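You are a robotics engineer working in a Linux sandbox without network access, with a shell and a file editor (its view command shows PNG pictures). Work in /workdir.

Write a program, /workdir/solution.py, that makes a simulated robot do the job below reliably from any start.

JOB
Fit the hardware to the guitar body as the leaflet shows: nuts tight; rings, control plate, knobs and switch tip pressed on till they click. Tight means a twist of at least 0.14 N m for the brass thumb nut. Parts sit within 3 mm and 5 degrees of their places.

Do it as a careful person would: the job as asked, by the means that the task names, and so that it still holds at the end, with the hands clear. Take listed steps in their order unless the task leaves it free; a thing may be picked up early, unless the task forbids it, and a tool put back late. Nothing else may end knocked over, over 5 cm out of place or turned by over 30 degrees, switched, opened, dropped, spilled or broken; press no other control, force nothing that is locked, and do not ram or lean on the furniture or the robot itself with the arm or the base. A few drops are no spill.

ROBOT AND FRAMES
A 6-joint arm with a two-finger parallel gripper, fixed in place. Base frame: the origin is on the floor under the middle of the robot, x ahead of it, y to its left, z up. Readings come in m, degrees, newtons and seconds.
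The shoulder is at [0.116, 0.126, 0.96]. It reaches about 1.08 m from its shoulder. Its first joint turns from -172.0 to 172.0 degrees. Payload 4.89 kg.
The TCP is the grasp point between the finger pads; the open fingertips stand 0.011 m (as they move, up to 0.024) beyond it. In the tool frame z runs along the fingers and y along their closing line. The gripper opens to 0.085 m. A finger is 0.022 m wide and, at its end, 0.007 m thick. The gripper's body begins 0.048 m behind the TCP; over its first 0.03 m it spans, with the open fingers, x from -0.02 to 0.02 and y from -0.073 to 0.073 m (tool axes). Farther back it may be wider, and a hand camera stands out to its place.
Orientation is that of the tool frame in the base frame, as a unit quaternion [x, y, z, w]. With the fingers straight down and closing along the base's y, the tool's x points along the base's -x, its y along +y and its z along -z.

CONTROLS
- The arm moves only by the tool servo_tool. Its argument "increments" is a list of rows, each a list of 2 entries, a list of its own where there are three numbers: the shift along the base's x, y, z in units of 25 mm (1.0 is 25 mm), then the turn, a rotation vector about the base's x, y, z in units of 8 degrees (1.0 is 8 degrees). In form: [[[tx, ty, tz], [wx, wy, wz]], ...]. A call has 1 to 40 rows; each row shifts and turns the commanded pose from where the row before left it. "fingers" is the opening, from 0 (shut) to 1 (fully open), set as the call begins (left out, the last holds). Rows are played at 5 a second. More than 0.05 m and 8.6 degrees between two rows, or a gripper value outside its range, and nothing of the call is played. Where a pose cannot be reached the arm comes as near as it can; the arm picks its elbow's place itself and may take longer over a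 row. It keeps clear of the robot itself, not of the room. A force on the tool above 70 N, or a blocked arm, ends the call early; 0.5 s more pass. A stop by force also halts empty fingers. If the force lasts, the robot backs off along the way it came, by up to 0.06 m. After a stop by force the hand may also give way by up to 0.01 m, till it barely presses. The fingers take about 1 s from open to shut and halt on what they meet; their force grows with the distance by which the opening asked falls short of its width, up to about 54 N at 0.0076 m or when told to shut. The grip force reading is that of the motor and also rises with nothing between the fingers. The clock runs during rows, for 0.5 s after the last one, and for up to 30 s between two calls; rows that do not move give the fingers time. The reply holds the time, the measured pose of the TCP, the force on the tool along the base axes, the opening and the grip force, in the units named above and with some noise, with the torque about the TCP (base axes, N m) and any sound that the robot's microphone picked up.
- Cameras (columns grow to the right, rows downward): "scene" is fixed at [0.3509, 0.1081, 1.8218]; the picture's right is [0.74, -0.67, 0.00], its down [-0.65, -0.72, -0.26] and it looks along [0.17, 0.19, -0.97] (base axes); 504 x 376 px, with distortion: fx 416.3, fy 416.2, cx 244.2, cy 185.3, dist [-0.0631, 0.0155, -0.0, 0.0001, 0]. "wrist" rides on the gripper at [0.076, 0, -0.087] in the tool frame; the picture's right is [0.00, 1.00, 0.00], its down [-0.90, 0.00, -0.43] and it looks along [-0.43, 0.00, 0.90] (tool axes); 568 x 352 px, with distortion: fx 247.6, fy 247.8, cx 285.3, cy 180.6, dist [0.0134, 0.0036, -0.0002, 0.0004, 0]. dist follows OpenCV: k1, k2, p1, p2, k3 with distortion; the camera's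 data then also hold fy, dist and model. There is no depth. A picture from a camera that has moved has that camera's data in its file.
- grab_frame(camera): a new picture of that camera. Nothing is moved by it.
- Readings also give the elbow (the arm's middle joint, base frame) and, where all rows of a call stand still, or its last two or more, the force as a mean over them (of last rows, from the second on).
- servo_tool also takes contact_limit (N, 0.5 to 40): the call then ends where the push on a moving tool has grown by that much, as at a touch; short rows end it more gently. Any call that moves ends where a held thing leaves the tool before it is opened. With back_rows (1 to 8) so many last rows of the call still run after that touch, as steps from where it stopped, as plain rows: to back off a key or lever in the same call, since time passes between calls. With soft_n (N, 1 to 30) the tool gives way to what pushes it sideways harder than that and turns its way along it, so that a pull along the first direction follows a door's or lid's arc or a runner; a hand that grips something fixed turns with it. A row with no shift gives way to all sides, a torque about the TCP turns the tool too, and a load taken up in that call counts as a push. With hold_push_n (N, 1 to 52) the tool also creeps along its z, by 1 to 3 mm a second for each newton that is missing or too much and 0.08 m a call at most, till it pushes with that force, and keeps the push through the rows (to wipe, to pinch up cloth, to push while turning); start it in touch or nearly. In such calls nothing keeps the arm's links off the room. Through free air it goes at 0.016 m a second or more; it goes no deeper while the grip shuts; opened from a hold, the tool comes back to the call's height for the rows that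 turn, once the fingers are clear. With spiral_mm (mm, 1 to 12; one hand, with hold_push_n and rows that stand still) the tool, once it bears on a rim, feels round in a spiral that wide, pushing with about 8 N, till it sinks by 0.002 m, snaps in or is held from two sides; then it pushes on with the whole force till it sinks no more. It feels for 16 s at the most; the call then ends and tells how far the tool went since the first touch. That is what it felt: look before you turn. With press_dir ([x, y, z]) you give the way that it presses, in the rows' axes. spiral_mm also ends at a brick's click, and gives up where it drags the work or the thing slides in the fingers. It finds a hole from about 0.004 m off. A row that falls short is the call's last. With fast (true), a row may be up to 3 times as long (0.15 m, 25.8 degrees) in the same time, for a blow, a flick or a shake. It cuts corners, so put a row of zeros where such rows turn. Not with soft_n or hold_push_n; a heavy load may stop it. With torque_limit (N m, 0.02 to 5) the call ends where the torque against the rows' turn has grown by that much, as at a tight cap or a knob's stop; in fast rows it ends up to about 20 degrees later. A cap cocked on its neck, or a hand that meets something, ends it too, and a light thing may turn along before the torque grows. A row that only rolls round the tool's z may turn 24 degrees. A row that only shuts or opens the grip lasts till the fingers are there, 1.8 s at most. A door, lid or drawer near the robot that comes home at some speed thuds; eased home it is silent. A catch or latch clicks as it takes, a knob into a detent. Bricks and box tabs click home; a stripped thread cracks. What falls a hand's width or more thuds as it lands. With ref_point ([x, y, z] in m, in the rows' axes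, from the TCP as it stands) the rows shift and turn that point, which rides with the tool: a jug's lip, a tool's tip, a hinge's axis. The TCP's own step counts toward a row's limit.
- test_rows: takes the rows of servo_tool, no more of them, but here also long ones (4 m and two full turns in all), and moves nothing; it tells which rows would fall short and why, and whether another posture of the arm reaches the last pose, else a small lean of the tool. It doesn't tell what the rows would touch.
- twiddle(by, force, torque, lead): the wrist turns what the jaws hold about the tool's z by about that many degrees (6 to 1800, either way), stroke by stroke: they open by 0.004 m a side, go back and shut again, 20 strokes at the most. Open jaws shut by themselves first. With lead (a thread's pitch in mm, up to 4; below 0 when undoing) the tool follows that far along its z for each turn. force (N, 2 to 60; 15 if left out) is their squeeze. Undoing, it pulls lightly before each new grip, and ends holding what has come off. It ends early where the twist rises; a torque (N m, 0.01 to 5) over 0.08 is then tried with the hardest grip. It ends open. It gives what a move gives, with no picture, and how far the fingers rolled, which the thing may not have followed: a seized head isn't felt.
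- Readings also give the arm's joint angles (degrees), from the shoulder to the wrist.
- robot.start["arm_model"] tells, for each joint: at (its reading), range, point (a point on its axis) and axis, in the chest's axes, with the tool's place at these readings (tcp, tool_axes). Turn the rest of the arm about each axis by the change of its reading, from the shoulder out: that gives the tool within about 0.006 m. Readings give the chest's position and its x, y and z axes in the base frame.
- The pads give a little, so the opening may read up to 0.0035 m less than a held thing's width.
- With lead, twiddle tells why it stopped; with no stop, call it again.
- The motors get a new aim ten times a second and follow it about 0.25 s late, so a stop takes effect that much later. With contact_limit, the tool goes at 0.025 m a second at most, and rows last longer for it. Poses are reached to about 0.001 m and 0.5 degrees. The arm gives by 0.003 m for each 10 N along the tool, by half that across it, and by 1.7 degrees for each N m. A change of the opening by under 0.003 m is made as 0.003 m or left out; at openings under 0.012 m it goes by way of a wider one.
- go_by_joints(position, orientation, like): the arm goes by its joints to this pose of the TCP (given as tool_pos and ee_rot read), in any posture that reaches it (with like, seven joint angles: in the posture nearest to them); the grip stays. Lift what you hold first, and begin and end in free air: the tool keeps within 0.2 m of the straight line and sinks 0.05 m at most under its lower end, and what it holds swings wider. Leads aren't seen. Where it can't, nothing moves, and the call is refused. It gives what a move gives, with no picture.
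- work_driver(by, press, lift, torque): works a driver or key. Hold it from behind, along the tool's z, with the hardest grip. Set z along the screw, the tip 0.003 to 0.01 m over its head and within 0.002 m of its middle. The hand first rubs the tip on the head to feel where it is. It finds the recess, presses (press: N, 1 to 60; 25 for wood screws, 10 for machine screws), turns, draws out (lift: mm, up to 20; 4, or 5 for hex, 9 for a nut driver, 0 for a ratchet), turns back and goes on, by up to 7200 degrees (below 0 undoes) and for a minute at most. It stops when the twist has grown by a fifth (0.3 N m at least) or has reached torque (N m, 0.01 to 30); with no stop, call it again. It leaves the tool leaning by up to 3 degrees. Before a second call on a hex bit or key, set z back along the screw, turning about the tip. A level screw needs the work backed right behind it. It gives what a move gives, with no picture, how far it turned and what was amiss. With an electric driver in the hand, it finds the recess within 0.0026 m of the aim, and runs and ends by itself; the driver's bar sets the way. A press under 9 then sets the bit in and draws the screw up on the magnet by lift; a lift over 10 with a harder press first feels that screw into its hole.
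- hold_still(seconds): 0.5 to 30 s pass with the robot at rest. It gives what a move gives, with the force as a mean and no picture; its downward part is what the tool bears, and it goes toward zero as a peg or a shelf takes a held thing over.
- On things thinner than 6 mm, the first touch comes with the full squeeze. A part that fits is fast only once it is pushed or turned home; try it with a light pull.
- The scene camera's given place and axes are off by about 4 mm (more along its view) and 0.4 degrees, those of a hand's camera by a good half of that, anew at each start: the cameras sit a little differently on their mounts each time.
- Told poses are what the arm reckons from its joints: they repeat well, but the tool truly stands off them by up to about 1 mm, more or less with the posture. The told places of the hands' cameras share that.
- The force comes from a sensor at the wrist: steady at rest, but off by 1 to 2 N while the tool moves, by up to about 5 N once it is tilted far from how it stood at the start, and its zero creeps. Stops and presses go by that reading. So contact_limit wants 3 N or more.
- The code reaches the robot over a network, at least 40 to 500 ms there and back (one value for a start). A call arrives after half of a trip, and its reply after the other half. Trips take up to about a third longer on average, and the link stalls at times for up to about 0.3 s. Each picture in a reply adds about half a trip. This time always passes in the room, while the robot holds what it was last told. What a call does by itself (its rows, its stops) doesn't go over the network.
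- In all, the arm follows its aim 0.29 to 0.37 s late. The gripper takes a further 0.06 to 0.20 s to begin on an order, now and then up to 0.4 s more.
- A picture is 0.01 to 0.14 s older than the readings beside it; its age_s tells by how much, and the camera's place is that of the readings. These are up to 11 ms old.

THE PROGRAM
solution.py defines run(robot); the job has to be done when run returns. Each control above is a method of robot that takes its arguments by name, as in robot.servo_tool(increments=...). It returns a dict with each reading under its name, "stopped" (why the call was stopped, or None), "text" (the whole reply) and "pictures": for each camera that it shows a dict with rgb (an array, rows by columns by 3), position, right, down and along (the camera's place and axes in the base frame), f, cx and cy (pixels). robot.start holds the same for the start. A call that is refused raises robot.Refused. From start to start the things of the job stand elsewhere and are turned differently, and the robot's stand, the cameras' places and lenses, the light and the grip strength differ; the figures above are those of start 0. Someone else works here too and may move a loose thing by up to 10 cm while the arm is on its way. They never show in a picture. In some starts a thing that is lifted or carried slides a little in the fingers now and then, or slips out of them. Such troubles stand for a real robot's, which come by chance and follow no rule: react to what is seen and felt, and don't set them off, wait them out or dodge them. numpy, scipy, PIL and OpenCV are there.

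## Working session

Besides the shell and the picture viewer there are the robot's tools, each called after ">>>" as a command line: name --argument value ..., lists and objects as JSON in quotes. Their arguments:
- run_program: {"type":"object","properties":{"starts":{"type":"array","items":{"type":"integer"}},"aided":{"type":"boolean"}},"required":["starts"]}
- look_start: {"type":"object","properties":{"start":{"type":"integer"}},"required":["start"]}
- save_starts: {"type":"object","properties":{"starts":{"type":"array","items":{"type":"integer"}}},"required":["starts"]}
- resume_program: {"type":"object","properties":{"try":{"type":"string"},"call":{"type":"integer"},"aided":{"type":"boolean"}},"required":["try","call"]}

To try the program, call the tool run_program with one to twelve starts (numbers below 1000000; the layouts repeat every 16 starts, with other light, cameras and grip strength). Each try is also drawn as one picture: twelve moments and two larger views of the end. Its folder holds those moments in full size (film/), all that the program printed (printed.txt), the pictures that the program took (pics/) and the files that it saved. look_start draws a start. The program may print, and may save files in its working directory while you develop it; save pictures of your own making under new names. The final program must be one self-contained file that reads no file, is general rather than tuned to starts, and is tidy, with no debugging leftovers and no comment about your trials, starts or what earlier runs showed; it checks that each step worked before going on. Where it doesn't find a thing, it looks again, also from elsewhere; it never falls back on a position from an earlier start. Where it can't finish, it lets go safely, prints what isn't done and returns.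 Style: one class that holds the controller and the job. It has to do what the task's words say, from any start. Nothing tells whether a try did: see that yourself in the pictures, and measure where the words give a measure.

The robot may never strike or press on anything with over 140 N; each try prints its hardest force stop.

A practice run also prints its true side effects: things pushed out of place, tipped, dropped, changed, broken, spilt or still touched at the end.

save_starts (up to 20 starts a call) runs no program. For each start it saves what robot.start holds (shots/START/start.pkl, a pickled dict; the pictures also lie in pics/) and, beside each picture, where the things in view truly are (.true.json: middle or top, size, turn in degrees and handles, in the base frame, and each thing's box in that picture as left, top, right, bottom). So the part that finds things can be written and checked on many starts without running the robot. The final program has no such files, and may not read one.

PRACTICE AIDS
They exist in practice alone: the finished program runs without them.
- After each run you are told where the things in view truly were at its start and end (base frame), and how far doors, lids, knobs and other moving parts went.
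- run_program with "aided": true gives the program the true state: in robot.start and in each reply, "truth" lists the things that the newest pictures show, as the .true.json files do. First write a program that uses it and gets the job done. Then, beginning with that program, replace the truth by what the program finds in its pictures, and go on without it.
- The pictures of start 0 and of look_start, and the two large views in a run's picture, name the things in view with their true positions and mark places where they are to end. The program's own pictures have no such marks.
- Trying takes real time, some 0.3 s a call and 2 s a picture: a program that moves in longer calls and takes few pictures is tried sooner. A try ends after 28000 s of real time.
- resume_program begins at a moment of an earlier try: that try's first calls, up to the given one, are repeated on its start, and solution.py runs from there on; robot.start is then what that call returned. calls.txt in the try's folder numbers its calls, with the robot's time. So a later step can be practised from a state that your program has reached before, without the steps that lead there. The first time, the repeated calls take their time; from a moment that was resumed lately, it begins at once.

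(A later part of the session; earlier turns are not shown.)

```bash
cd /workdir && cat src/b_vision.py src/c_arm.py
```

```text
# ---------------------------------------------------------------- pictures

def make_view(picture):
    """A picture with its camera; `told` is the camera's pose as the robot gives it."""
    axes = Rotation.from_matrix(np.stack([picture[k] for k in ("right", "down", "along")], 1)).as_matrix()
    told = pose(axes, picture["position"])
    return Record(told=told, pose=told, image=cv2.GaussianBlur(np.float32(picture["rgb"]), (0, 0), 0.6),
                  focal=np.array([picture["f"], picture.get("fy", picture["f"])]),
                  middle=np.array([picture["cx"], picture["cy"]]),
                  lens=np.asarray(picture.get("dist", np.zeros(5)), float), hand=[], table=None)


def to_pixels(view, points):
    """Pixels of points that are given in the camera's frame."""
    flat = points[..., :2] / np.maximum(points[..., 2:], MM)
    x, y = flat[..., 0], flat[..., 1]
    k1, k2, p1, p2, k3 = view.lens
    r = np.minimum(x * x + y * y, 3.0)
    bent = np.stack([x * k + 2 * p1 * x * y + p2 * (r + 2 * x * x),
                     y * k + p1 * (r + 2 * y * y) + 2 * p2 * x * y], -1)
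    return bent * view.focal + view.middle


def project(view, points):
    return to_pixels(view, apply(inverse(view.pose), points))


def sample(image, pixels, how=cv2.INTER_LINEAR):
    grid = np.float32(pixels).reshape(len(pixels), -1, 2)
    values = cv2.remap(image, grid[..., 0], grid[..., 1], how, borderMode=cv2.BORDER_REPLICATE)
    return values.reshape(pixels.shape[:-1] + image.shape[2:])


def in_sight(view, points, things):
    """Which points the view shows; `things` are the (shape, pose) that may be in the way."""
    pixels = project(view, points)
    seen = ((pixels > 3) & (pixels < np.array(view.image.shape[1::-1]) - 4)).all(1)
    for (shape, T), grow in [(t, 0.6 * MM) for t in view.hand] + [(t, -0.1 * MM) for t in things]:
        if seen.any():
            back = inverse(T)
            seen[seen] = ~hidden(shape, apply(back, view.pose[:3, 3]), apply(back, points[seen]), grow)
    return seen


def edges_from(shape, eye):
    """The edges of a shape with the flanks of its round solids, as seen from a point in its frame."""
    rows = [shape.edges]
    for post in shape.posts:
        to_eye = (eye - post.middle) * [1, 1, 0]
        lean = min(post.half[0] / max(length(to_eye), 1e-6), 1.0)
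        for side, z in product((-1, 1), spaced(post.half[2] - MM, 1.5 * MM)):
            out = unit(to_eye) * lean + side * np.cross(Z, unit(to_eye)) * np.sqrt(1 - lean ** 2)
            rows.append([[*(post.middle + out * post.half[0] + z * Z), *Z, post.edges.mean() * (lean < 0.3)]])
    return np.vstack(rows)


def outline_in(view, shape, T, others):
    """The edge points of a shape that a view shows: world points, pixels, normals and trust."""
    rows = edges_from(shape, apply(inverse(T), view.pose[:3, 3]))
    rows = rows[in_sight(view, apply(T, rows[:, :3]), [(shape, T), *others])]
    points = apply(T, rows[:, :3])
    pixels = project(view, points)
    run = project(view, points + rows[:, 3:6] @ T[:3, :3].T * 1e-4) - pixels
    scale = view.focal[0] * 1e-4 / length(points - view.pose[:3, 3])
    tangents = unit(run)
    normals = tangents[:, ::-1] * [1, -1]
    apart = pixels[None] - pixels[:, None]
    across, along = np.abs((apart * normals[:, None]).sum(2)), np.abs((apart * tangents[:, None]).sum(2))
    crowded = ((across > 0.7) & (across < 2.2) & (along < 2.5) & (np.abs(tangents @ tangents.T) > 0.97)).any(1)
    return points, pixels, normals, rows[:, 6] * np.minimum(length(run) / scale, 1) * np.where(crowded, 0.4, 1)


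def find_edges(view, pixels, normals, reach):
    """Along each normal, how far off the likeliest edge is and how clear it is, from 0 to 1."""
    steps = np.arange(-reach - 1.5, reach + 1.6, 0.5)
    tangents = normals[:, ::-1] * [-1, 1]
    grid = (pixels[:, None, None] + steps[:, None, None] * normals[:, None, None]
            + np.array([-1, 0, 1])[:, None] * tangents[:, None, None])
    patch = sample(view.image, grid, cv2.INTER_CUBIC)
    profile = patch.mean(2)
    slope = length(profile[:, 2:] - profile[:, :-2])
    skew = length(patch[:, 1:-1, 2] - patch[:, 1:-1, 0]) / 2
    contrast = np.maximum(slope - skew, 0) / (length(profile[:, 1:-1]) + 40)
    peaks = (slope[:, 1:-1] >= slope[:, 2:]) & (slope[:, 1:-1] > slope[:, :-2])
    clear = (contrast / (contrast + 0.03))[:, 1:-1] * peaks
    best, row = np.argmax(clear * np.exp(-0.5 * (steps[2:-2] / reach) ** 2), 1), np.arange(len(pixels))
    before, at, after = (slope[row, best + k] for k in range(3))
    fine = np.clip(0.5 * (before - after) / np.minimum(before - 2 * at + after, -1e-6), -0.5, 0.5)
    return steps[2:-2][best] + 0.5 * fine, clear[row, best]


def pixel_slopes(view, points, normals, about, axes):
    """How pixels move along their normals as points shift along and turn about these axes."""
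    moves = [np.broadcast_to(a, points.shape) for a in axes.T] + [np.cross(a, points - about) for a in axes.T]
    moved = project(view, points + np.array(moves) * 1e-5) - project(view, points)
    return (moved * normals).sum(2).T / 1e-5


def fit(shape, start, views, freedom, reaches, others=(), axes=np.eye(3), mount=None):
    """Move a shape from `start` till its edges lie on those of the views.

    `freedom` is how far (mm, degrees) it may be off along and about `axes`. With `mount`, the
    place of the camera on the hand is fitted too, and kept in that record.
    """
    spread = np.r_[np.array(freedom[:3]) * MM, np.radians(freedom[3:])]
    if mount:
        spread = np.r_[spread, [5 * MM] * 3, np.radians([0.6] * 3)]
    state, T = np.zeros(len(spread)), start
    frame = pose(axes, apply(start, shape.centre))
    for reach in reaches:
        slopes, offsets, trusts = [], [], []
        for view in views:
            points, pixels, normals, trust = outline_in(view, shape, T, others)
            if len(points) < 4:
                continue
            offset, clear = find_edges(view, pixels, normals, reach)
            slope = pixel_slopes(view, points, normals, apply(T, shape.centre), axes)
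            if mount:
                slope = np.hstack([slope, -pixel_slopes(view, points, normals, view.pose[:3, 3], view.pose[:3, :3])])
            slopes.append(slope * spread)
            offsets.append(offset)
            trusts.append(trust * clear ** 2)
        if not slopes:
            break
        slope, offset, trust = np.vstack(slopes), np.concatenate(offsets), np.concatenate(trusts)
        step = np.zeros(len(spread))
        for _ in range(5):
            weight = trust / (1 + ((offset - slope @ step) / (0.35 * reach)) ** 2) / (0.7 * reach) ** 2
            step = np.linalg.solve(slope.T @ (slope * weight[:, None]) + np.eye(len(spread)),
                                   slope.T @ (weight * offset) - state)
        state += step
        T = frame @ nudge(state * spread) @ inverse(frame) @ start
        if mount:
            mount.pose = mount.pose @ nudge((step * spread)[6:])
            for view in views:
                view.pose = view.told @ mount.pose
    return T


def tone(rgb):
    """Colours as the logarithms of red over green, green over blue, and green."""
    return np.log(np.maximum(rgb, 0) + 4) @ np.float32([[1, 0, 0], [-1, 1, 1], [0, -1, 0]])


def likeness(tones, paints, upward=1.0):
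    """How well tones, taken against that of the table, suit these paints; side faces are darker and vary more."""
    side = 1 - np.clip(upward, 0, 1)[..., None]
    off = (tones - PAINTS[paints, :3] - side * np.float32([0.04, 0.08, -0.75])) / PAINTS[paints, 3:] / (1 + 0.7 * side)
    return 1 / (1 + dot(off, off) / 4) ** 2


def edge_match(shape, T, views, others=(), share=0.0):
    """How well the views bear out the edges of a shape at T, from 0 to 1; at least this share of them should show."""
    found, sought = 0.0, 3.0
    for view in views:
        _, pixels, normals, trust = outline_in(view, shape, T, others)
        if len(pixels):
            offset, clear = find_edges(view, pixels, normals, 1.5)
            found += trust @ (clear * np.exp(-0.5 * (offset / 0.8) ** 2))
            sought += trust.sum()
    return found / max(sought, share * shape.edges[:, 6].sum())


def paint_match(shape, T, views, others=()):
    """How well the views bear out its paints, from 0 to 1. A hole has to be darker than the face around it."""
    points, normals = apply(T, shape.faces[:, :3]), shape.faces[:, 3:] @ T[:3, :3].T
    found, sought = np.zeros((2, len(PAINTS)))
    for view in views:
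        seen = dot(unit(view.pose[:3, 3] - points), normals) > 0.35
        seen &= (shape.paints != PAINT["steel"]) | (normals[:, 2] > 0.5)
        seen[seen] = in_sight(view, points[seen] + normals[seen] * 0.2 * MM, [(shape, T), *others])
        if seen.any():
            paints, facing = shape.paints[seen], normals[seen]
            tones = tone(sample(view.image, project(view, points[seen]))) - view.table
            suits, weights = likeness(tones, paints, facing[:, 2]), np.clip(facing[:, 2], 0.3, 1)
            holes = paints == PAINT["hole"]
            around = ~holes & (facing @ facing[np.argmax(holes)] > 0.9)
            if around.any():
                suits[holes] = np.clip((np.median(tones[around, 2]) - tones[holes, 2]) / 0.6, 0, 1)
                weights[holes] = 3.0
            found += np.bincount(paints, suits * weights, len(PAINTS))
            sought += np.bincount(paints, weights, len(PAINTS))
    if not sought.any():
        return 0.0
    return np.exp(np.average(np.log(found / np.maximum(sought, 1e-9) + 0.03), weights=sought ** 0.3))


def score(shape, T, views, others=(), share=0.0):
    return edge_match(shape, T, views, others, share) * (0.15 + paint_match(shape, T, views, others))


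# ---------------------------------------------------------------- searching

def chart(views, frame, half, cell, others=()):
    """Evidence on a grid of level planes: for a height, maps of edges in 8 directions and of each paint."""
    x, y = np.meshgrid(*(np.arange(-h, h, cell) for h in half))
    flat = np.stack([x, y, 0 * x], -1)
    sides = np.float32(heading(np.arange(8) * 22.5))

    @cache
    def layer(level):
        points = apply(frame, flat + level * 2 * cell * Z)
        total, count = np.zeros((8 + len(PAINTS),) + x.shape, np.float32), np.zeros(x.shape, np.float32)
        for view in views:
            coarse = points[2::4, 2::4]
            seen = in_sight(view, coarse.reshape(-1, 3), others).reshape(coarse.shape[:2])
            if not seen.any():
                continue
            seen = cv2.resize(np.float32(seen), x.shape[::-1]) ** 2
            blur = 0.4 * cell * view.focal[0] / length(view.pose[:3, 3] - coarse).min()
            image = sample(cv2.GaussianBlur(view.image, (0, 0), blur), project(view, points))
            down, right = np.gradient(image, axis=(0, 1))
            slopes = np.array([length(right * a + down * b) for a, b, _ in sides])
            contrast = np.maximum(slopes - np.roll(slopes, 4, 0), 0) / (length(image) + 40)
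            tones = tone(image) - view.table
            total += seen * np.array([*(contrast / (contrast + 0.03)), *(likeness(tones, p) for p in PAINT.values())])
            count += seen
        return total / np.maximum(count, 0.7)

    return Record(layer=layer, frame=frame, cell=cell, points=flat)


def stencil(shape, rest, cell):
    """The edges and paints of a resting shape that show from above, as rows of (point, channel, weight)."""
    back = inverse(rest)

    def shown(points):
        return sum(~hidden(shape, apply(back, 0.3 * Z + 0.08 * side), points, -0.1 * MM)
                   for side in heading(np.arange(4) * 90.0 + 45)) >= 3

    edges = edges_from(shape, apply(back, Z))
    tangents = edges[:, 3:6] @ rest[:3, :3].T
    flanks = np.arange(len(edges)) >= len(shape.edges)
    keep = (shown(edges[:, :3]) | flanks) & (abs(tangents[:, 2]) < 0.85) & (edges[:, 6] > 0)
    top = (shape.faces[:, 3:] @ rest[2, :3] > 0.5) & shown(shape.faces[:, :3] + shape.faces[:, 3:] * 0.2 * MM)
    keep, top = (np.flatnonzero(k)[::1 + k.sum() // most] for k, most in ((keep, 70), (top, 45)))
    weights = np.bincount(shape.paints[top], minlength=len(PAINTS))[shape.paints[top]] ** -0.6
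    return Record(edges=apply(rest, edges[keep, :3]), trusts=edges[keep, 6] / edges[keep, 6].sum(),
                  normals=np.degrees(np.arctan2(tangents[keep, 1], tangents[keep, 0])) + 90,
                  faces=apply(rest, shape.faces[top, :3]), paints=shape.paints[top],
                  weights=weights / max(weights.sum(), 1e-9))


def search(maps, shape, rest, floors, spins, count):
    """The likeliest poses of a shape that rests in a given way; `floors` maps heights to where they are."""
    marks, (rows, columns) = stencil(shape, rest, maps.cell), maps.points.shape[:2]

    def gather(points, channels, weights):
        total = np.zeros((rows, columns), np.float32)
        for (x, y, level), channel, weight in zip(np.int32(np.round(points / maps.cell / [1, 1, 2])), channels, weights):
            total[max(-y, 0):rows - max(y, 0), max(-x, 0):columns - max(x, 0)] += np.float32(weight) * maps.layer(
                level)[channel, max(y, 0):rows + min(y, 0), max(x, 0):columns + min(x, 0)]
        return total

    poses = [shift(z=height) @ turn(Z, spin) for height in floors if np.any(floors[height]) for spin in spins]
    best, which = np.zeros((rows, columns), np.float32), np.zeros((rows, columns), int)
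    for k, T in enumerate(poses):
        edges = gather(apply(T, marks.edges), np.int32(np.round((marks.normals + yaw_of(T)) / 22.5)) % 8, marks.trusts)
        value = edges * (0.15 + gather(apply(T, marks.faces), 8 + marks.paints, marks.weights)) * floors[T[2, 3]]
        which[value > best] = k
        best = np.maximum(best, value)
    peaks = np.argwhere((best == maximum_filter(best, int(8 * MM / maps.cell) + 3)) & (best > 0.02))
    peaks = sorted(map(tuple, peaks), key=lambda peak: -best[peak])[:count]
    return [maps.frame @ shift(*maps.points[p]) @ poses[which[p]] @ rest for p in peaks]


# ---------------------------------------------------------------- the controller and the job

class GuitarJob:
    """Drives the arm and does the job. A step that fails raises RuntimeError."""

    STILL = [[0.0] * 3, [0.0] * 3]
    FULL_OPENING = 85 * MM
    SQUEEZE = 7.5 * MM
    NUT_TORQUE = 0.2
    GIVE = np.array([0.15, 0.15, 0.3]) * MM

    def __init__(self, robot):
        self.robot = robot
        self.sounds = ""
        self.read(robot.start)
        arm = robot.start["arm_model"]
        points, axes = np.array(arm["point"]), np.array(arm["axis"])
        flat = points - np.outer(points @ axes[1], axes[1])
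        self.arm = Record(base=np.array(robot.start["chest position"]) + points[0], roll=arm["range"][6][1] - 2,
                          offset=(points[6] - points[0]) @ axes[1], upper=length(flat[3] - flat[1]),
                          fore=length(flat[4] - flat[3]), wrist=abs((points[6] - points[4]) @ axes[5]),
                          hand=(arm["tcp"] - points[5]) @ axes[6])
        self.camera = inverse(self.tool) @ make_view(robot.start["pictures"]["wrist"]).told
        self.mount = Record(pose=np.eye(4))
        self.table = 0.74
        self.tone = None
        self.guitar = None
        self.leaflet = []
        self.mats = []
        self.slots = [Record(**vars(slot)) for slot in SLOTS]
        self.parts = [Record(name=slot.name, shape=SHAPES[slot.name], pose=None, seen=None, mistaken=[],
                             staged=False, misses=0) for slot in SLOTS]
        self.snags = []
        self.held = None
        self.grasp = None
        self.width = 0.0
        self.sag = 0.0
        self.grasps = {}
        self.tare = np.zeros(3)

    # ---- readings and motion

    def read(self, reply):
        self.tool = pose(Rotation.from_quat(reply["ee_rot"]).as_matrix(), reply["tool_pos"])
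        self.opening = reply["grip_width"]
        self.force = np.array(reply.get("mean force", reply["force"]))
        self.sounds += str(reply.get("heard", ""))
        self.reply = reply
        return reply

    def posture(self, T):
        """The arm at one or many tool poses: its spare reach, its last joint's roll, where its wrist lies."""
        arm, x, z = self.arm, T[..., :3, 0], T[..., :3, 2]
        knuckle = T[..., :3, 3] - arm.hand * z
        out = knuckle - arm.base
        ahead = heading(np.degrees(np.arctan2(out[..., 1], out[..., 0])
                                   - np.arcsin(np.minimum(1.0, arm.offset / length(out[..., :2])))))
        side = np.cross(Z, ahead)
        link = unit(np.cross(z, side))
        wrist = knuckle - arm.wrist * link
        stretch = np.hypot(dot(wrist - arm.base, ahead), wrist[..., 2] - arm.base[2])
        roll = np.degrees(np.arctan2(dot(np.cross(x, link), z), -dot(link, x)))
        spare = arm.upper + arm.fore - 6 * MM - stretch
        return Record(spare=spare, roll=roll, ahead=ahead,
                      ok=(spare > 0) & (stretch > 0.25) & (abs(roll) < arm.roll) & (abs(dot(z, side)) < 0.94),
                      joints=np.stack([knuckle + 0.06 * z, knuckle, wrist, wrist - arm.offset * side], -2))

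    def waypoints(self, start, goal, step):
        """Poses on a straight way to the goal, with the wrist rolling evenly within its range."""
        rolls = self.posture(start).roll, self.posture(goal).roll
        lean = angle(start[:3, 2], goal[:3, 2])
        axis = unit(np.cross(start[:3, 2], goal[:3, 2])) if lean > 1e-3 else X
        turning = max(length(rotation_between(start, goal)), np.hypot(lean, rolls[1] - rolls[0]))
        count = int(max(length(goal[:3, 3] - start[:3, 3]) / step, turning / 7.0)) + 1
        while count < 400:
            poses = []
            for share in np.arange(1, count) / count:
                T = pose(turn(axis, lean * share)[:3, :3] @ start[:3, :3],
                         start[:3, 3] + share * (goal[:3, 3] - start[:3, 3]))
                posture = self.posture(T)
                T[:3, 3] += posture.ahead * min(posture.spare + 2 * MM, 0)
                slip = rolls[0] + share * (rolls[1] - rolls[0]) - self.posture(T).roll
                poses.append(T @ turn(Z, slip))
            poses.append(goal)
            if all(length(rotation_between(a, b)) < 8 and length(b[:3, 3] - a[:3, 3]) < 0.048
                   for a, b in zip([start] + poses, poses)):
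                return poses
            count += 1 + count // 8
        raise RuntimeError("no smooth way for the arm")

    def way(self, start, goals, step):
        return [T for a, b in zip([start, *goals], goals) for T in self.waypoints(a, b, step)]

    def play(self, rows, **options):
        """Play rows, in several calls if need be; tells whether they all ran."""
        for first in range(0, len(rows), 40):
            self.read(self.robot.servo_tool(increments=rows[first:first + 40], **options))
            if self.has_lost_load():
                raise RuntimeError(f"the {self.held.name} has slipped out of the fingers")
            if self.reply["stopped"]:
                return False
        return True

    def has_lost_load(self):
        return self.held is not None and self.opening < self.width - 4 * MM

    @staticmethod
    def row(step, turning=np.zeros(3)):
        return [(step / 0.025).tolist(), (turning / 8).tolist()]

    def move(self, *goals, step=0.04, **options):
        poses = self.way(self.tool, goals, step)
        return self.play([self.row(b[:3, 3] - a[:3, 3], rotation_between(a, b))
                          for a, b in zip([self.tool] + poses, poses)] + [self.STILL], **options)

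    def is_at(self, goal, within, degrees):
        return length(goal[:3, 3] - self.tool[:3, 3]) < within and length(rotation_between(self.tool, goal)) < degrees

    def go(self, *goals, step=0.04, opening=None):
        """Move through free air and come to rest at the last goal."""
        options = {} if opening is None else {"fingers": min(opening / self.FULL_OPENING, 1.0)}
        for legs in (goals, goals[-1:], goals[-1:]):
            if not self.move(*legs, step=step, **options) and (len(legs) > 1 or "left" not in self.reply["stopped"]):
                raise RuntimeError(f"the arm was stopped: {self.reply['stopped']}")
            if self.is_at(goals[-1], 4 * MM, 2):
                self.tare = self.force
                return
            if length(self.force) > 12:
                raise RuntimeError("the hand has met something")
        raise RuntimeError("the arm fell short of its goal")

    def home_in(self, goal, across=0.3 * MM, along=MM, swing=np.full(3, 3 * MM)):
        """Come to a pose close by within these limits, unless something is in the way.

        The arm ignores small steps, so each try swings out and back.
        """
        if not self.is_at(goal, 2 * MM, 1):
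            self.go(goal, step=0.01)
        for gain in (1.0, 0.7) + (0.5,) * 7:
            off, turning = goal[:3, 3] - self.tool[:3, 3], rotation_between(self.tool, goal)
            if length(off[:2]) < across and abs(off[2]) < along and length(turning) < 0.6:
                break
            self.play([self.row(swing), self.row(gain * off - swing, gain * turning)] + [self.STILL] * 2)
            if length(self.force - self.tare) > 4:
                return self.ease()

    def lower(self, goal, step, limit):
        """Go slowly to a pose; tells whether the hand got there without a touch."""
        return self.move(goal, step=step, contact_limit=limit)

    def set_fingers(self, opening):
        self.play([self.STILL] * 4, fingers=min(opening / self.FULL_OPENING, 1.0))

    def ease(self):
        """Give way till the tool presses on nothing."""
        if length(self.force - self.tare) > 2.5:
            self.play([self.STILL] * 3)
        for _ in range(3):
            push = self.force - self.tare
            if length(push) < 2.5:
                break
            axes = self.tool[:3, :3]
            self.play([self.row(axes @ (push @ axes * self.GIVE))] + [self.STILL] * 2)

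    def raised(self, T, height):
        """The pose lifted till the TCP is at this height, drawn in where the arm is too short."""
        T = shift(z=max(0.0, height - T[2, 3])) @ T
        posture = self.posture(T)
        return shift(*posture.ahead * min(posture.spare, 0)) @ T

    def cruising(self, T):
        """The height of the TCP at which the fingertips, or what they hold, pass over the guitar's top."""
        if not self.held:
            return self.table + GUITAR_HEIGHT + 0.064
        hang = T[2, 3] - apply(T @ inverse(self.grasp), self.held.shape.skin)[:, 2].min()
        return self.table + GUITAR_HEIGHT + hang + self.sag + 8 * MM

    def travel(self, goal, opening=None):
        """Go up, across over everything on the table, and down to the goal; a load is carried low, with room to sag."""
        height, sag = max(self.cruising(self.tool), self.cruising(goal)), shift(z=-self.sag if self.held else 0.0)
        back = -Y if self.guitar is None else -self.guitar[:3, 1]
        for rise, aside in product((0, 0.01, 0.02, 0.03, 0.05, 0.1, 0.2, 0.3), (0, 0.08)):
            if aside and rise < 0.03:
                continue
            ends = [self.raised(T, height + rise) for T in (self.tool, goal)]
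            route = [ends[0], *(self.raised(shift(*back * aside) @ T, 0) for T in ends if aside), ends[1]]
            poses = sag @ np.array(self.way(route[0], route[1:], 0.01 if self.held else 0.02))
            if self.room(poses, max(opening or 0, self.opening), self.things(), self.held).min() > 6 * MM:
                break
        if self.held:
            route = [route[0], route[0], *route, route[-1], route[-1]]
        self.go(*route, goal, opening=opening, step=0.025 if self.held else 0.04)

    # ---- room for the hand

    def loose(self):
        return [part for part in self.parts if all(part is not slot.part for slot in self.slots)]

    def things(self, but=None):
        """The (shape, pose) of everything that is known to lie on the table."""
        known = [(p.shape, p.pose) for p in self.parts if p.pose is not None and p is not but and p is not self.held]
        return known + self.leaflet + self.mats + ([(GUITAR, self.guitar)] if self.guitar is not None else [])

    def gaps(self, points, things, table=None, horizon=0.02):
        """How far each point is from the table and, up to the horizon, from these things."""
        flat = points.reshape(-1, 3)
        gap, low, high = flat[:, 2] - (table or self.table), flat.min(0), flat.max(0)
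        for shape, T in things:
            centre = apply(T, shape.centre)
            if length(centre - np.clip(centre, low, high)) < shape.radius + horizon:
                local = apply(inverse(T), flat)
                near = ((local > shape.low - horizon) & (local < shape.high + horizon)).all(1)
                if near.any():
                    gap[near] = np.minimum(gap[near], distance(shape, local[near]))
        return gap.reshape(points.shape[:-1])

    def room(self, poses, opening, things, load=None):
        """The least room that the wrist, the camera, the hand and its load have to spare at each tool pose."""
        def spread(tools, points):
            return points @ tools[:, :3, :3].transpose(0, 2, 1) + tools[:, None, :3, 3]

        balls = np.hstack([spread(poses, apply(self.camera, -12 * MM * Z[None])), self.posture(poses).joints])
        spare = (self.gaps(balls, things, horizon=0.09) - [0.034, 0.05, 0.06, 0.07, 0.065]).min(1)
        points, margins = hand_skin(round(opening / MM))
        if load:
            points = np.vstack([points, apply(inverse(self.grasp), load.shape.skin)])
            margins = np.r_[margins, np.zeros(len(load.shape.skin))]
        clear = spare > 0
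        if clear.any():
            gaps = self.gaps(spread(poses[clear], points), things, horizon=0.012)
            spare[clear] = np.minimum(spare[clear], (gaps - margins).min(1))
        return spare

    def easiest(self, poses, costs, opening, things):
        """Of these tool poses, the cheapest that the arm can take with room to spare: (cost, index, room)."""
        posture = self.posture(poses)
        sights = poses[:, :3, :3] @ -self.camera[:3, 3]
        costs = (costs + 0.3 * angle(poses[:, :3, 2], -Z) + 0.3 * np.maximum(angle(sights, -Z) - 45, 0)
                 + 400 * np.maximum(0.03 - posture.spare, 0) + 0.3 * np.maximum(abs(posture.roll) - 150, 0)
                 + 0.005 * abs(posture.roll))
        for snag in self.snags:
            costs = costs + 20 * ((length(poses[:, :3, 3] - snag[:3, 3]) < 0.012) & (abs(dot(poses[:, :3, 1], snag[:3, 1])) > 0.95))
        order = np.flatnonzero(posture.ok & (posture.spare > 5 * MM))
        order, most = order[np.argsort(costs[order])], -6 * MM
        for batch in np.split(order, np.arange(2, len(order), 16)):
            if len(batch):
                rooms = self.room(poses[batch], opening, things)
                most = max(most, rooms.max())
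                if most > 0:
                    first = batch[np.argmax(rooms > 0)]
                    return costs[first], first, most
        return np.inf, None, most

    # ---- looking

    def look(self):
        view = make_view(self.robot.grab_frame(camera="wrist")["pictures"]["wrist"])
        self.tool = view.told @ inverse(self.camera)
        view.pose, view.table = view.told @ self.mount.pose, self.tone
        view.hand = [(bulk(hand_solids(self.opening)), self.tool)]
        return view

    def aim(self, point, span, ray, but=None):
        """Put the camera about `span` from a point, looking at it as nearly along `ray` as the arm allows."""
        index, slant, back = np.meshgrid(np.arange(len(ATTITUDES)), (8, 18, 28), (0, 0.025, 0.06, 0.11))
        poses, slant, back = ATTITUDES[index.ravel()], slant.ravel(), back.ravel()
        sights = dot(poses[:, :3, :3], (heading(slant) @ np.array([Z, -X, Y]))[:, None])
        eyes = point - sights * (span + back)[:, None]
        poses[:, :3, 3] = eyes - poses[:, :3, :3] @ self.camera[:3, 3]
        posture = self.posture(poses)
        cost = (angle(sights, ray) + 0.25 * angle(poses[:, :3, 2], -Z) + 0.1 * abs(slant - 18) + 250 * back
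                + 0.015 * abs(posture.roll - self.posture(self.tool).roll))
        usable = np.flatnonzero(posture.ok)
        lines = point + 4 * MM * Z - sights[usable, None] * np.array([8, 14, 21, 30, 42, 60])[:, None] * MM
        cost[usable] += 40 * (self.gaps(lines, self.things(but), horizon=MM) < 0).any(1)
        order = usable[np.argsort(cost[usable])]
        for batch in np.split(order, np.arange(12, len(order), 12)):
            for k in batch[self.room(poses[batch], self.FULL_OPENING, self.things(), self.held) > 8 * MM]:
                self.travel(poses[k], None if self.held else self.FULL_OPENING)
                return self.look()
        raise RuntimeError("no place to look from")

    def on_guitar(self, x, y, z=0.0):
        return apply(self.guitar, np.array([x, y, z]))

    def slanted(self, bearing, slant):
        """A line of sight that is `slant` degrees off the vertical, towards a bearing on the guitar."""
        return heading(yaw_of(self.guitar) + bearing) * np.sin(np.radians(slant)) - Z * np.cos(np.radians(slant))
```

```bash
cd /workdir && cat src/d_find.py
```

```text
    # ---- finding the guitar, the leaflet and the mats

    def spot_guitar(self, view, middle, half, cell):
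        """The likeliest (score, pose) of the guitar in one view, within a square of the table."""
        maps = chart([view], shift(*middle[:2], self.table + GUITAR_HEIGHT), (half, half), cell)
        if view.table is None:
            points = apply(maps.frame, maps.points[::2, ::2].reshape(-1, 3))
            tones = tone(sample(view.image, project(view, points[in_sight(view, points, [])])))
            wood = tones[tones[:, 1] > np.median(tones[:, 1])]
            view.table = np.median(wood[wood[:, 2] > np.median(wood[:, 2])], 0)
        others = [(self.held.shape, self.tool @ inverse(self.grasp))] if self.held else []
        trials = [fit(GUITAR, T, [view], (10, 10, 0.1, 0.01, 0.01, 5), (5, 4, 3, 2, 1.5), others)
                  for T in search(maps, GUITAR, np.eye(4), {0.0: 1.0}, range(0, 360, 4), 3)]
        return max([(score(GUITAR, T, [view], others), T) for T in trials] + [(0.0, None)], key=lambda trial: trial[0])

    def overlook(self, point):
        """A picture of the table around a point, from high above."""
        return self.aim(np.r_[point[:2], self.table + 0.06], 0.38, -Z)

    def find_guitar(self):
        """Find the guitar in the scene, or else by sweeping the table with the hand's camera."""
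        self.go(self.raised(self.tool, self.table + 0.3))
        _, guess = self.spot_guitar(make_view(self.robot.start["pictures"]["scene"]), 0.6 * X, 0.7, 6 * MM)
        for point in ([] if guess is None else [guess[:3, 3]]) + list(0.65 * heading(np.array([0, 35, -35, 70, -70]))):
            for _ in range(2):
                value, guess = self.spot_guitar(self.overlook(point), point, 0.4, 4 * MM)
                if value > 0.3:
                    self.guitar = guess
                    self.stand_leaflet(guess @ shift(0, 0.16, -GUITAR_HEIGHT) @ LEAFLET_LEAN)
                    return
                if value < 0.12:
                    break
                point = guess[:3, 3]
        raise RuntimeError("the guitar body was not found")

    def feel_top(self):
        """The height of the guitar's top, as the shut fingertips feel it."""
        touch = self.guitar @ shift(-0.02, -0.06, finger_reach(0.0)) @ turn(Y, 180)
        poses = np.array([touch @ turn(Z, spin) for spin in ANY_TURN])
        touch = poses[np.argmin(abs(self.posture(poses).roll - self.posture(self.tool).roll))]
        self.travel(shift(z=8 * MM) @ touch, 0.0)
        self.set_fingers(0.0)
        missed = self.lower(shift(z=-6 * MM) @ touch, MM, 3)
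        self.play([self.STILL] * 3)
        height = self.tool[2, 3] - finger_reach(0.0)
        self.go(self.raised(self.tool, height + 0.05), step=0.01)
        if missed or abs(height - self.guitar[2, 3]) > 5 * MM:
            raise RuntimeError("the guitar's top is not where it seemed")
        return height

    def calibrate(self):
        """Fit the guitar and the camera's true place on the hand together, from all round."""
        views = [self.aim(self.on_guitar(x, y), span, self.slanted(bearing, slant)) for x, y, span, bearing, slant in (
            (-0.02, -0.01, 0.27, 90, 18), (-0.085, -0.03, 0.18, -40, 18), (-0.04, -0.03, 0.19, 30, 42),
            (0.02, -0.01, 0.19, 140, 38), (-0.04, -0.03, 0.18, 220, 18))]
        self.guitar = fit(GUITAR, self.guitar, views, (10, 10, 8, 0.3, 0.3, 3), (8, 6, 4, 3, 2, 1.5, 1.2, 1.2),
                          mount=self.mount)
        self.table = self.guitar[2, 3] - GUITAR_HEIGHT
        felt = shift(z=self.feel_top() - self.guitar[2, 3]) @ self.guitar
        self.guitar = fit(GUITAR, felt, views, (3, 3, 0.01, 0.1, 0.1, 1), (3, 2, 1.5, 1.2, 1.2), mount=self.mount)
        self.table = self.guitar[2, 3] - GUITAR_HEIGHT
        grid = np.array(list(product(np.arange(-0.5, 0.5, 0.01), np.arange(-0.18, 0.17, 0.01), [-GUITAR_HEIGHT])))
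        bare = (GUITAR.outline(grid) > 0.02) & ((abs(abs(grid[:, 0]) - MAT_OFFSET) > 0.11) | (abs(grid[:, 1]) > 0.16))
        points = apply(self.guitar, grid[bare])
        self.tone = np.median(np.vstack([
            tone(sample(view.image, project(view, points)))[in_sight(view, points, [(GUITAR, self.guitar)])]
            for view in views]), 0)
        for view in views:
            view.table = self.tone
        if score(GUITAR, self.guitar, views) < 0.45:
            raise RuntimeError("the guitar body does not fit its pictures")
        return views

    def stand_leaflet(self, T):
        self.leaflet = [(LEAFLET, T), (LEAFLET_FOOT, T @ inverse(LEAFLET_LEAN))]

    def find_fixture(self, shape, rest, views, x, y, cell):
        """Find a mat or the leaflet near its usual place beside the guitar."""
        things = [(GUITAR, self.guitar)]
        maps = chart(views, self.guitar @ shift(x, y, -GUITAR_HEIGHT), (0.33, 0.33), cell, things)
        near = np.float32(length(maps.points) < 0.15)
        trials = [fit(shape, T, views, (5, 5, 0.1, 0.03, 0.03, 2), (4, 3, 2, 1.5), things)
                  for T in search(maps, shape, rest, {0.0: near}, range(-44, 45, 2), 3)]
        if not trials:
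            raise RuntimeError("the leaflet or a mat was not found")
        return max(trials, key=lambda T: score(shape, T, views, things))

    def sight_mats(self, views):
        """Correct the places of the mats, which slide easily, and of the parts on them."""
        others = [thing for thing in self.things() if thing[0] is not MAT]
        for k, (_, before) in enumerate(self.mats):
            if sum(len(outline_in(view, MAT, before, others)[0]) for view in views) < 40:
                continue
            trials = []
            for step in (0 * X, *(far * MM * side for far in (9, 20) for side in heading(np.arange(8) * 45))):
                T = fit(MAT, shift(*step) @ before, views, (3, 3, 0.01, 0.01, 0.01, 1.5), (6, 4, 3, 2, 1.5), others)
                trials.append((edge_match(MAT, T, views, others) - 5 * length(T[:3, 3] - before[:3, 3]), T))
                if trials[0][0] > 0.4:
                    break
            self.mats[k] = MAT, best_of(trials)[1]
            for part in self.parts:
                if part.pose is not None and (abs(apply(inverse(before), part.seen)[:2]) < MAT.high[:2]).all():
                    part.pose = self.mats[k][1] @ inverse(before) @ part.pose

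    def survey(self):
        """Map the table: the guitar, the leaflet, the two mats and every part that shows."""
        self.find_guitar()
        views = self.calibrate()
        sides = {x: [self.aim(self.on_guitar(x, y, -0.03), 0.25, -Z) for y in (-0.12, 0, 0.12)]
                 for x in (-MAT_OFFSET, MAT_OFFSET)}
        self.stand_leaflet(self.find_fixture(LEAFLET, LEAFLET_LEAN, sum(sides.values(), views), 0, 0.2, 6 * MM))
        self.mats = [(MAT, self.find_fixture(MAT, np.eye(4), sides[x], x, 0, 3 * MM)) for x in sides]
        for x, parts in zip(sides, (self.parts[4:], self.parts[:4])):
            self.spot(parts, sides[x], self.on_guitar(1.1 * x, 0.03), (0.2, 0.27))
            for part in parts:
                if part.pose is None:
                    part.seen = self.on_guitar(1.2 * x, 0.08)
        for part in self.parts:
            if part.pose is None:
                self.hunt(part, 0)
        return True

    # ---- finding the parts

    def settle(self, shape, guess, views, floor=None):
        """The (score, pose) of a part near a guess: level on a floor of this height, or else propped up."""
        centre = apply(guess, shape.centre)
        things = [(other, T) for other, T in self.things()
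                  if distance(other, apply(inverse(T), centre[None]))[0] < shape.radius + 0.04]
        if floor is None:
            T = fit(shape, guess, views, (4, 4, 3, 10, 10, 6), (5, 4, 3, 2, 1.5, 1.2), things)
        else:
            T = levelled(shape, guess)
            T[2, 3] += self.table + floor - apply(T, shape.skin)[:, 2].min()
            T = fit(shape, T, views, (4, 4, 0.15, 0.05, 0.05, 6), (4, 3, 2, 1.5, 1.2), things)
        points, k = apply(T, shape.skin), np.argmax(shape.ups @ T[2, :3])
        gaps = self.gaps(points, things)
        amiss, doubt = abs(gaps.min()), shape.doubts[k] + np.mean(gaps < -2 * MM)
        if floor is None:
            amiss = max(amiss, self.gaps(points, things, -1.0).min())
            doubt += 0.04 + 0.005 * max(angle(shape.ups[k], T[2, :3]) - 45, 0) + 0.1 * is_level(shape, T)
        return score(shape, T, views, things, 0.3) - doubt - 60 * max(amiss - 1.5 * MM, 0), T

    def lie(self, shape, guess, views):
        """The best (score, pose) of a part near a guess, on any floor or with one end up on an edge."""
        level, centre = levelled(shape, guess), apply(guess, shape.centre)
        points = apply(level, shape.skin)
        lowest = points[:, 2].min() - self.table
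        floors = [floor for floor in FLOORS if abs(floor - lowest) < 0.015]
        trials = [self.settle(shape, guess, views, floor) for floor in floors]
        sides = heading(np.arange(4) * 90 + yaw_of(level @ turn(Z, 90 * (abs(level[2, 0]) > 0.7))))
        for floor, side in product(floors, sides):
            slope = np.degrees(np.arctan2(0.01, 0.8 * np.ptp(points @ side)))
            T = turn(np.cross(side, Z), min(slope, 25), centre) @ level
            T[2, 3] += self.table + floor - apply(T, shape.skin)[:, 2].min()
            tilted = apply(T, shape.skin)
            gaps = self.gaps(tilted, self.things())
            if gaps.min() > -7 * MM and (gaps < tilted[:, 2] - self.table - floor - 2 * MM).any():
                trials.append(self.settle(shape, T, views))
        return best_of(trials)

    def polish(self, shape, trial, views):
        """Try a part's other ways round, and shifts and tilts of it, for as long as one of them fits better."""
        for _ in range(3):
            value, T = trial
            points, centre = apply(T, shape.skin), apply(T, shape.centre)
            top, lowest = np.r_[centre[:2], points[:, 2].max()], points[:, 2].min() - self.table
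            floor = min(FLOORS, key=lambda height: abs(height - lowest)) if is_level(shape, T) else None
            guesses = [T @ turn(axis, 180, shape.centre) for axis in (X, Y, Z)[:1 if shape.is_round else 3]]
            guesses += [T @ shift(y=y * MM) for y in (-10, 10) if not shape.is_round]
            trials = [self.settle(shape, guess, views, floor) for guess in guesses]
            trials += [self.settle(shape, turn(axis, 8, top) @ T, views) for axis in heading(np.arange(6) * 60)]
            if floor is None:
                trials += [self.settle(shape, shift(*step) @ T, views) for step in 3 * MM * heading(np.arange(3) * 120)]
                trials += [self.settle(shape, T, views, floor) for floor in FLOORS if abs(floor - lowest) < 8 * MM]
            if best_of(trials)[0] < value + 0.015:
                break
            trial = best_of(trials)
        return trial

    def candidates(self, shape, maps, views, count):
        """The (score, pose) of places on a chart where a part may lie, the best first."""
        grid, floors, found = apply(maps.frame, maps.points[::2, ::2]), {}, []
        for height in FLOORS:
            above, under = (self.gaps(grid + (height + z) * Z, self.things()) for z in (7 * MM, 0))
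            floors[height] = cv2.resize(np.float32((above > 2 * MM) & (under < 7 * MM)), maps.points.shape[1::-1])
        for up in shape.rests:
            if sum(value > 0.45 for value, _ in found) >= count:
                break
            is_even = abs(up[2]) > 0.99
            spins = np.arange(0, 180 if is_even and len(shape.spins) == 2 else 360, min(15, 0.17 / shape.radius))
            guesses = search(maps, shape, resting(shape, up), floors, [0] if shape.is_round and is_even else spins, 2 + count)
            trials = [self.settle(shape, T, views, apply(T, shape.skin)[:, 2].min() - self.table) for T in guesses]
            found += [self.lie(shape, T, views) for _, T in ranked(trials)[:1 + count]]
        return ranked(found)

    def chart_around(self, views, middle, half, cell):
        """A chart of a rectangle of the table that is square to the guitar."""
        frame = pose(self.guitar[:3, :3], [*middle[:2], self.table])
        return chart(views, frame, half, cell, self.leaflet[:1] + [(GUITAR, self.guitar)])

    def spot(self, parts, views, middle, half, least=0.15):
        """Look for these parts within a rectangle of the table; the clearest finds are taken first."""
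        maps = self.chart_around(views, middle, half, 1.5 * MM)
        names = [part.name for part in parts]
        finds = [(value, T, name) for name in dict.fromkeys(names)
                 for value, T in self.candidates(SHAPES[name], maps, views, names.count(name))]
        for value, T, name in ranked(finds):
            centre = apply(T, SHAPES[name].centre)
            for part in [part for part in parts if part.name == name and part.pose is None][:1]:
                is_new = value > 0.4 or all(length(centre - place) > 0.012 for place in part.mistaken)
                if value > least and is_new and self.gaps(centre[None], self.things())[0] > 2 * MM:
                    part.pose, part.seen = T, centre

    def hunt(self, part, round_number):
        """Look for a missing part: around where it was last seen, then all over the table."""
        places = [self.on_guitar(x, y) for x in (-0.36, -0.12, 0.12, 0.36) for y in (-0.11, 0.1)]
        places = [part.seen, *sorted(places, key=lambda place: length(place - part.seen))]
        for place in places + [self.on_guitar(x, y) for x in (-0.55, 0.55) for y in (-0.08, 0.12) if round_number]:
            point = np.r_[place[:2], self.table + 0.045]
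            point -= self.guitar[:3, 1] * max(0.0, apply(inverse(self.guitar), point)[1] - 0.14)
            views = [self.aim(point, 0.21, self.slanted(bearing + 60 * round_number, 20)) for bearing in (30, 150)]
            self.spot([part], views, place, (0.17, 0.17), least=0.2)
            if part.pose is not None:
                return

    def sight_neighbours(self, views, centre):
        """Correct the places of the loose parts around a point, which may have been knocked or moved."""
        for part in self.loose():
            if part.pose is not None and length(part.seen - centre) < part.shape.radius + 0.05:
                before, part.pose = part.pose, None
                value, T = self.lie(part.shape, before, views)
                if value > 0.4:
                    part.pose, part.seen = T, apply(T, part.shape.centre)
                    continue
                self.spot([part], views, part.seen, (part.shape.radius + 0.02,) * 2, max(value, 0.2) + 0.1)
                if part.pose is None:
                    part.pose = before

    def look_closely(self, part, bearing):
        """Find a part again near where it is thought to lie: (score, pose, views). Of one on its side both ends are seen."""
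        shape, guess, centre = part.shape, part.pose, apply(part.pose, part.shape.centre)
        rays = [self.slanted(bearing, 15), self.slanted(bearing + 70, 40)]
        if abs(guess[2, 2]) < 0.85:
            rays = [unit(unit(guess[:3, 2] * [1, 1, 0]) * side - Z) for side in (-1, 1)] + rays[:1]
        views = [self.aim(centre, 0.165, ray, but=part) for ray in rays]
        part.pose = None
        self.sight_mats(views)
        self.sight_neighbours(views, centre)
        maps = self.chart_around(views, centre, (shape.radius + 0.03,) * 2, MM)
        trials = [self.polish(shape, trial, views) for trial in self.candidates(shape, maps, views, 1)[:2]]
        value, T = self.lie(shape, guess, views)
        return *best_of([*trials, (value + (0.1 if part.staged else 0.0), T)]), views

    def locate(self, part):
        """Find a loose part exactly; returns the views that show it."""
        hunts, doubted = 0, None
        for round_number in range(8):
            if part.pose is None and hunts < 3:
                self.hunt(part, hunts)
                hunts += 1
            if part.pose is None:
                continue
            guess, centre = part.pose, apply(part.pose, part.shape.centre)
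            value, T, views = self.look_closely(part, 60 + 50 * round_number)
            if value < 0.17:
                part.staged = False
                part.mistaken += [centre] * (round_number > 0)
                continue
            part.pose, part.seen = T, apply(T, part.shape.centre)
            as_thought = length(part.seen - centre) < 0.02 and abs(T[:3, 2] @ guess[:3, 2]) > 0.8
            if as_thought and (value > 0.35 or doubted is not None and length(part.seen - doubted) < 2.5 * MM):
                return views
            doubted = part.seen
        raise RuntimeError(f"the {part.name} was not found")
```

```bash
cd /workdir && cat src/d_grasp.py
```

```text
    # ---- planning a grasp

    def plan(self, part, targets, costs, sunk=0.0, steepest=90):
        """The cheapest way to take a part and bring it to one of the target poses, or None.

        All targets have the same side up, and lie `sunk` below the surface around them.
        A hand that leans by more than `steepest` degrees at the target is a last resort.
        """
        shape, others = part.shape, self.things(but=part)
        if part.name not in self.grasps:
            self.grasps[part.name] = grasp_table(shape)
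        grasps = self.grasps[part.name]

        def burden(T, depth):
            up, slopes = T[2, :3], T[2, :3] @ grasps.poses[:, :3, :3]
            clear = (grasps.poses[:, :3, 3] @ up + finger_reach(grasps.widths) * slopes[:, 2] - 0.012 * abs(slopes[:, 0])
                     - (grasps.widths / 2 + 8 * MM) * abs(slopes[:, 1]) - (shape.skin @ up).min() - depth)
            tilt = angle(slopes, -Z)
            return np.where((tilt < 78) & (clear > 0.7 * MM), 0.3 * tilt, np.inf), 3 * MM / np.maximum(clear, MM)

        start = part.pose
        if shape.is_round:
            start = start @ turn(Z, np.degrees(np.arctan2(start[2, 1], start[2, 0])))
        starts = np.array([start @ turn(Z, spin) for spin in (shape.spins if shape.is_round else (0,))])
        skews = np.array([0] if shape.is_round else [0, -8, 8, -16, 16])
        taking, putting = np.array([burden(T, 0.0) for T in starts]).min(0), burden(targets[0], sunk)
        steep = angle(grasps.poses[:, :3, 2], -targets[0, 2, :3]) > steepest
        own = grasps.costs + taking[1] + putting[1] + 30 * steep
        bounds, best = own + taking[0] + putting[0] + costs.min(), Record(cost=np.inf)
        while bounds.min() < best.cost - 1:
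            k = np.argmin(bounds)
            G, width = grasps.poses[k], grasps.widths[k]
            leans = np.array([turn(X, skew, (finger_reach(width) - 4 * MM) * Z) for skew in skews])
            takes = (starts[:, None] @ G @ leans).reshape(-1, 4, 4)
            for spare, risk in ((12 * MM, 0), (6 * MM, 6)):
                take, first, room = self.easiest(takes, np.tile(1.5 * abs(skews), len(starts)) + risk,
                                                 width + spare, others + [(shape, part.pose)])
                if first is not None:
                    break
            if first is not None:
                put, second, room = self.easiest(targets @ G, costs, width + 6 * MM, others)
                if own[k] + take + put < best.cost:
                    depth = grasps.depths[k] - abs(np.radians(skews[first % len(skews)])) * width / 2
                    best = Record(cost=own[k] + take + put, grasp=G, width=width, opening=width + spare,
                                  take=takes[first], target=targets[second], shallow=depth < 2.5 * MM, steep=steep[k])
            near = length(grasps.poses[:, :3, 3] - G[:3, 3]) < (-room + 0.1 * MM if room <= 0 else 0.02)
            bounds[near & (grasps.families == grasps.families[k])] = np.inf
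        return best if best.cost < np.inf else None

    def free_places(self, part, rest):
        """Poses with their costs in which a part can be set down in the clear, for a better grasp."""
        cell, radius = 4 * MM, length(apply(rest, part.shape.skin)[:, :2]).max() + 4 * MM
        x, y = np.meshgrid(np.arange(-0.44, 0.44, cell), np.arange(-0.17, 0.14, cell))
        things, poses, costs = self.things(but=part), [], []
        for height in FLOORS:
            points = apply(self.guitar, np.stack([x, y, 0 * x + height - GUITAR_HEIGHT], -1))
            clear = self.gaps(points + 5 * MM * Z, things) > 4 * MM
            firm = clear & (self.gaps(points, things) < MM)
            firm, clear = (cv2.distanceTransform(np.pad(np.uint8(mask), 1), cv2.DIST_L2, 5)[1:-1, 1:-1] * cell
                           for mask in (firm, clear))
            points = points[(firm > radius) & (clear > radius + 0.016)]
            reach = length(points[:, :2] - self.arm.base[:2])
            cost = (20 * length(points - part.pose[:3, 3]) + 300 * np.maximum(abs(reach - 0.65) - 0.15, 0)
                    + 5 * (height == GUITAR_HEIGHT))
            for _ in range(10 if height == GUITAR_HEIGHT else 3):
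                if np.isfinite(cost).any():
                    k = np.argmin(cost)
                    for T in (shift(*points[k]) @ turn(Z, spin) @ rest for spin in ANY_TURN):
                        poses.append(T)
                        costs.append(cost[k] + 12 * (1 + unit(points[k] - self.arm.base)[:2] @ T[:2, 2]))
                    cost[length(points - points[k]) < 0.04] = np.inf
        return np.array(poses), np.array(costs)

    def plan_regrasp(self, part):
        """A way to set a part down nearer and more upright than it lies, or None."""
        shape = part.shape
        ups = (Z, X) if shape.is_round else (Z, Y, -Y, X, -X)
        for steps in range(regrasps(shape, part.pose[2, :3]) + 1):
            plans = []
            for up in (up for up in ups if regrasps(shape, up) == steps):
                targets, costs = self.free_places(part, resting(shape, up))
                plans.append(self.plan(part, targets, costs) if len(targets) else None)
            if any(plans):
                return min(filter(None, plans), key=lambda plan: plan.cost)
        return None

    # ---- taking and setting down

    def pick(self, part, plan, views):
        """Take a part as planned, after a last look at it."""
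        shape, take = part.shape, plan.take
        self.travel(self.raised(take, take[2, 3] + 0.035), plan.opening)
        view, others = self.look(), self.things(but=part)
        T = fit(shape, part.pose, [view], (1.5, 1.5, 0.1, 0.05, 0.05, 2), (3, 2, 1.5, 1.2), others)
        if edge_match(shape, T, [view], others) < 0.4 * edge_match(shape, part.pose, views, others):
            raise RuntimeError(f"the {part.name} is no longer where it was")
        offset = apply(T, shape.centre) - apply(part.pose, shape.centre)
        take = (shift(*offset) if shape.is_round else T @ inverse(part.pose)) @ take
        part.pose = T
        self.home_in(shift(z=0.03) @ take, 0.6 * MM, 3 * MM)
        if not self.lower(shift(z=2 * MM) @ take, 5 * MM, 8):
            self.snags.append(take)
            raise RuntimeError(f"the fingers met something beside the {part.name}")
        grip = take
        if plan.shallow:
            swing = finger_reach(plan.width) - finger_reach(plan.opening)
            self.lower(shift(z=-2 * MM - swing) @ take, 0.5 * MM, 4)
            self.ease()
            grip = shift(z=swing + 0.4 * MM) @ self.tool
        self.home_in(grip, MM, 0.35 * MM, 3 * MM * Z)
        self.set_fingers(max(plan.width - self.SQUEEZE, 0.0))
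        if not -3.6 * MM < self.opening - plan.width < 2 * MM:
            self.snags.append(take)
            raise RuntimeError(f"the fingers did not close on the {part.name}")
        off = inverse(take) @ self.tool
        self.grasp = plan.grasp @ shift(off[0, 3], 0, off[2, 3]) @ turn(Y, rotation_between(np.eye(4), off)[1])
        self.held, self.width, self.sag = part, self.opening, 8 * MM
        self.go(self.raised(self.tool, self.tool[2, 3] + 0.02), step=8 * MM)

    def sight_load(self, view):
        """Correct how the held part sits in the fingers; tells whether it was made out there.

        One picture can't tell a shift across the fingers from a slide down them, so a large shift counts as a slide.
        """
        shape, side = self.held.shape, self.tool[:3, 1]
        start, pads = self.tool @ inverse(self.grasp), apply(self.tool, (finger_reach(self.width) - 4 * MM) * Z)
        down = unit(side * side[2] - Z)
        axes, trials = np.stack([np.cross(side, down), side, down], 1), []
        for slide, swing in ((0, 0), (2.5, 0), (5, 0), (8, 0), (11, 0), (0, -8), (0, 8), (0, -18), (0, 18)):
            guess = shift(*down * slide * MM) @ turn(side, swing, pads) @ start
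            freedom = (0.2, 0.7, 2, 0.3, 0.7, 0.3) if slide else (0.8, 0.7, 0.3, 0.3, 3 if swing else 0.7, 0.3)
            T = fit(shape, guess, [view], freedom, (4, 3, 2, 1.5, 1.2), axes=axes)
            across = (apply(T, shape.centre) - apply(guess, shape.centre)) @ axes[:, 0]
            trust = np.exp(-(across / (3.2 * MM)) ** 2) * (0.75 if swing else 0.82 if slide else 1.0)
            trials.append((edge_match(shape, T, [view]) * trust, T))
        T = best_of(trials)[1]
        if edge_match(shape, T, [view]) < 0.29:
            self.sag = 0.04
            return False
        self.grasp = inverse(T) @ self.tool
        return True

    def release(self):
        """Let go of the held part where it is, and lift the hand clear."""
        part, self.held = self.held, None
        part.pose = self.tool @ inverse(self.grasp)
        part.seen = apply(part.pose, part.shape.centre)
        self.set_fingers(self.width + 6 * MM)
        self.go(self.raised(self.tool, self.tool[2, 3] + 0.035), step=0.01)

    def set_down(self, target):
        """Put the held part down on a free place."""
        self.travel(self.raised(target @ self.grasp, self.cruising(target @ self.grasp)))
        self.sight_load(self.look())
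        self.go(self.raised(shift(z=0.012) @ target @ self.grasp, self.tool[2, 3] - 4 * MM), step=0.01)
        if self.lower(shift(z=4 * MM) @ target @ self.grasp, 4 * MM, 4):
            self.lower(shift(z=-4 * MM) @ target @ self.grasp, MM, 3)
        self.ease()
        self.held.staged = True
        self.release()

    def shove(self, part):
        """Push a part that offers no grip out into the open; the plate is rolled back onto its underside."""
        points, centre, others = apply(part.pose, part.shape.skin), part.seen, self.things(but=part)
        low, high = points[:, 2].min(), points[:, 2].max()
        is_toppled = part.name == "control plate" and part.pose[2, 2] < 0.7
        poses, costs, strokes = [], [], []
        for bearing in np.arange(0, 360, 15) + yaw_of(part.pose @ turn(Z, 90)):
            ahead, side = heading(bearing), heading(bearing + 90)
            outline = points * [1, 1, 0] + (low + 0.012) * Z
            rooms = [self.gaps(outline + far * ahead, others).min() for far in (0.015, 0.036)]
            end = apply(inverse(self.guitar), centre + 0.036 * ahead)
            cost = 2000 * (max(-rooms[0], 0) + max(0.012 - rooms[1], 0) + max(abs(end[1] + 0.01) - 0.14, 0))
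            for aside, level in product(np.array([0, -18, 18, -51, 51]) * MM, (0.25, 0.5, 0.72)):
                height = low + level * (high - low)
                lane = points[(abs((points - centre) @ side - aside) < 0.012) & (points[:, 2] > height)]
                if len(lane) < 3:
                    continue
                tip = centre + aside * side + (((lane - centre) @ ahead).min() - 0.011) * ahead
                rolls_it = is_toppled and level > 0.7 and unit(part.pose[:2, 2]) @ ahead[:2] < -0.9
                for lean, spin in product((0, 20), (90, 270)):
                    tilt = turn(np.cross(unit((centre - self.arm.base) * [1, 1, 0]), Z), lean)
                    poses.append(shift(*tip[:2], height) @ tilt @ turn(Z, bearing + spin) @ turn(Y, 180)
                                 @ shift(z=-finger_reach(0.0)))
                    costs.append(cost + 150 * abs(aside) + 5 * level - 40 * rolls_it)
                    strokes.append(shift(*0.04 * ahead))
        poses, strokes, costs = np.array(poses), np.array(strokes), np.array(costs)
        costs += 100 * ~(self.posture(strokes @ poses).ok & (self.room(strokes @ poses, 0.0, others) > 0))
        _, k, _ = self.easiest(poses, costs, 0.0, self.things())
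        if k is None:
            raise RuntimeError(f"no way to get hold of the {part.name}")
        self.snags.append(poses[k])
        self.travel(self.raised(poses[k], high + 0.04), 0.0)
        if self.lower(poses[k], 5 * MM, 5):
            self.lower(strokes[k] @ poses[k], 5 * MM, 5)
            part.pose = shift(*(self.tool - poses[k])[:2, 3]) @ part.pose
        self.go(self.raised(shift(*-0.1 * strokes[k, :3, 3]) @ self.tool, high + 0.04), step=0.01)
```

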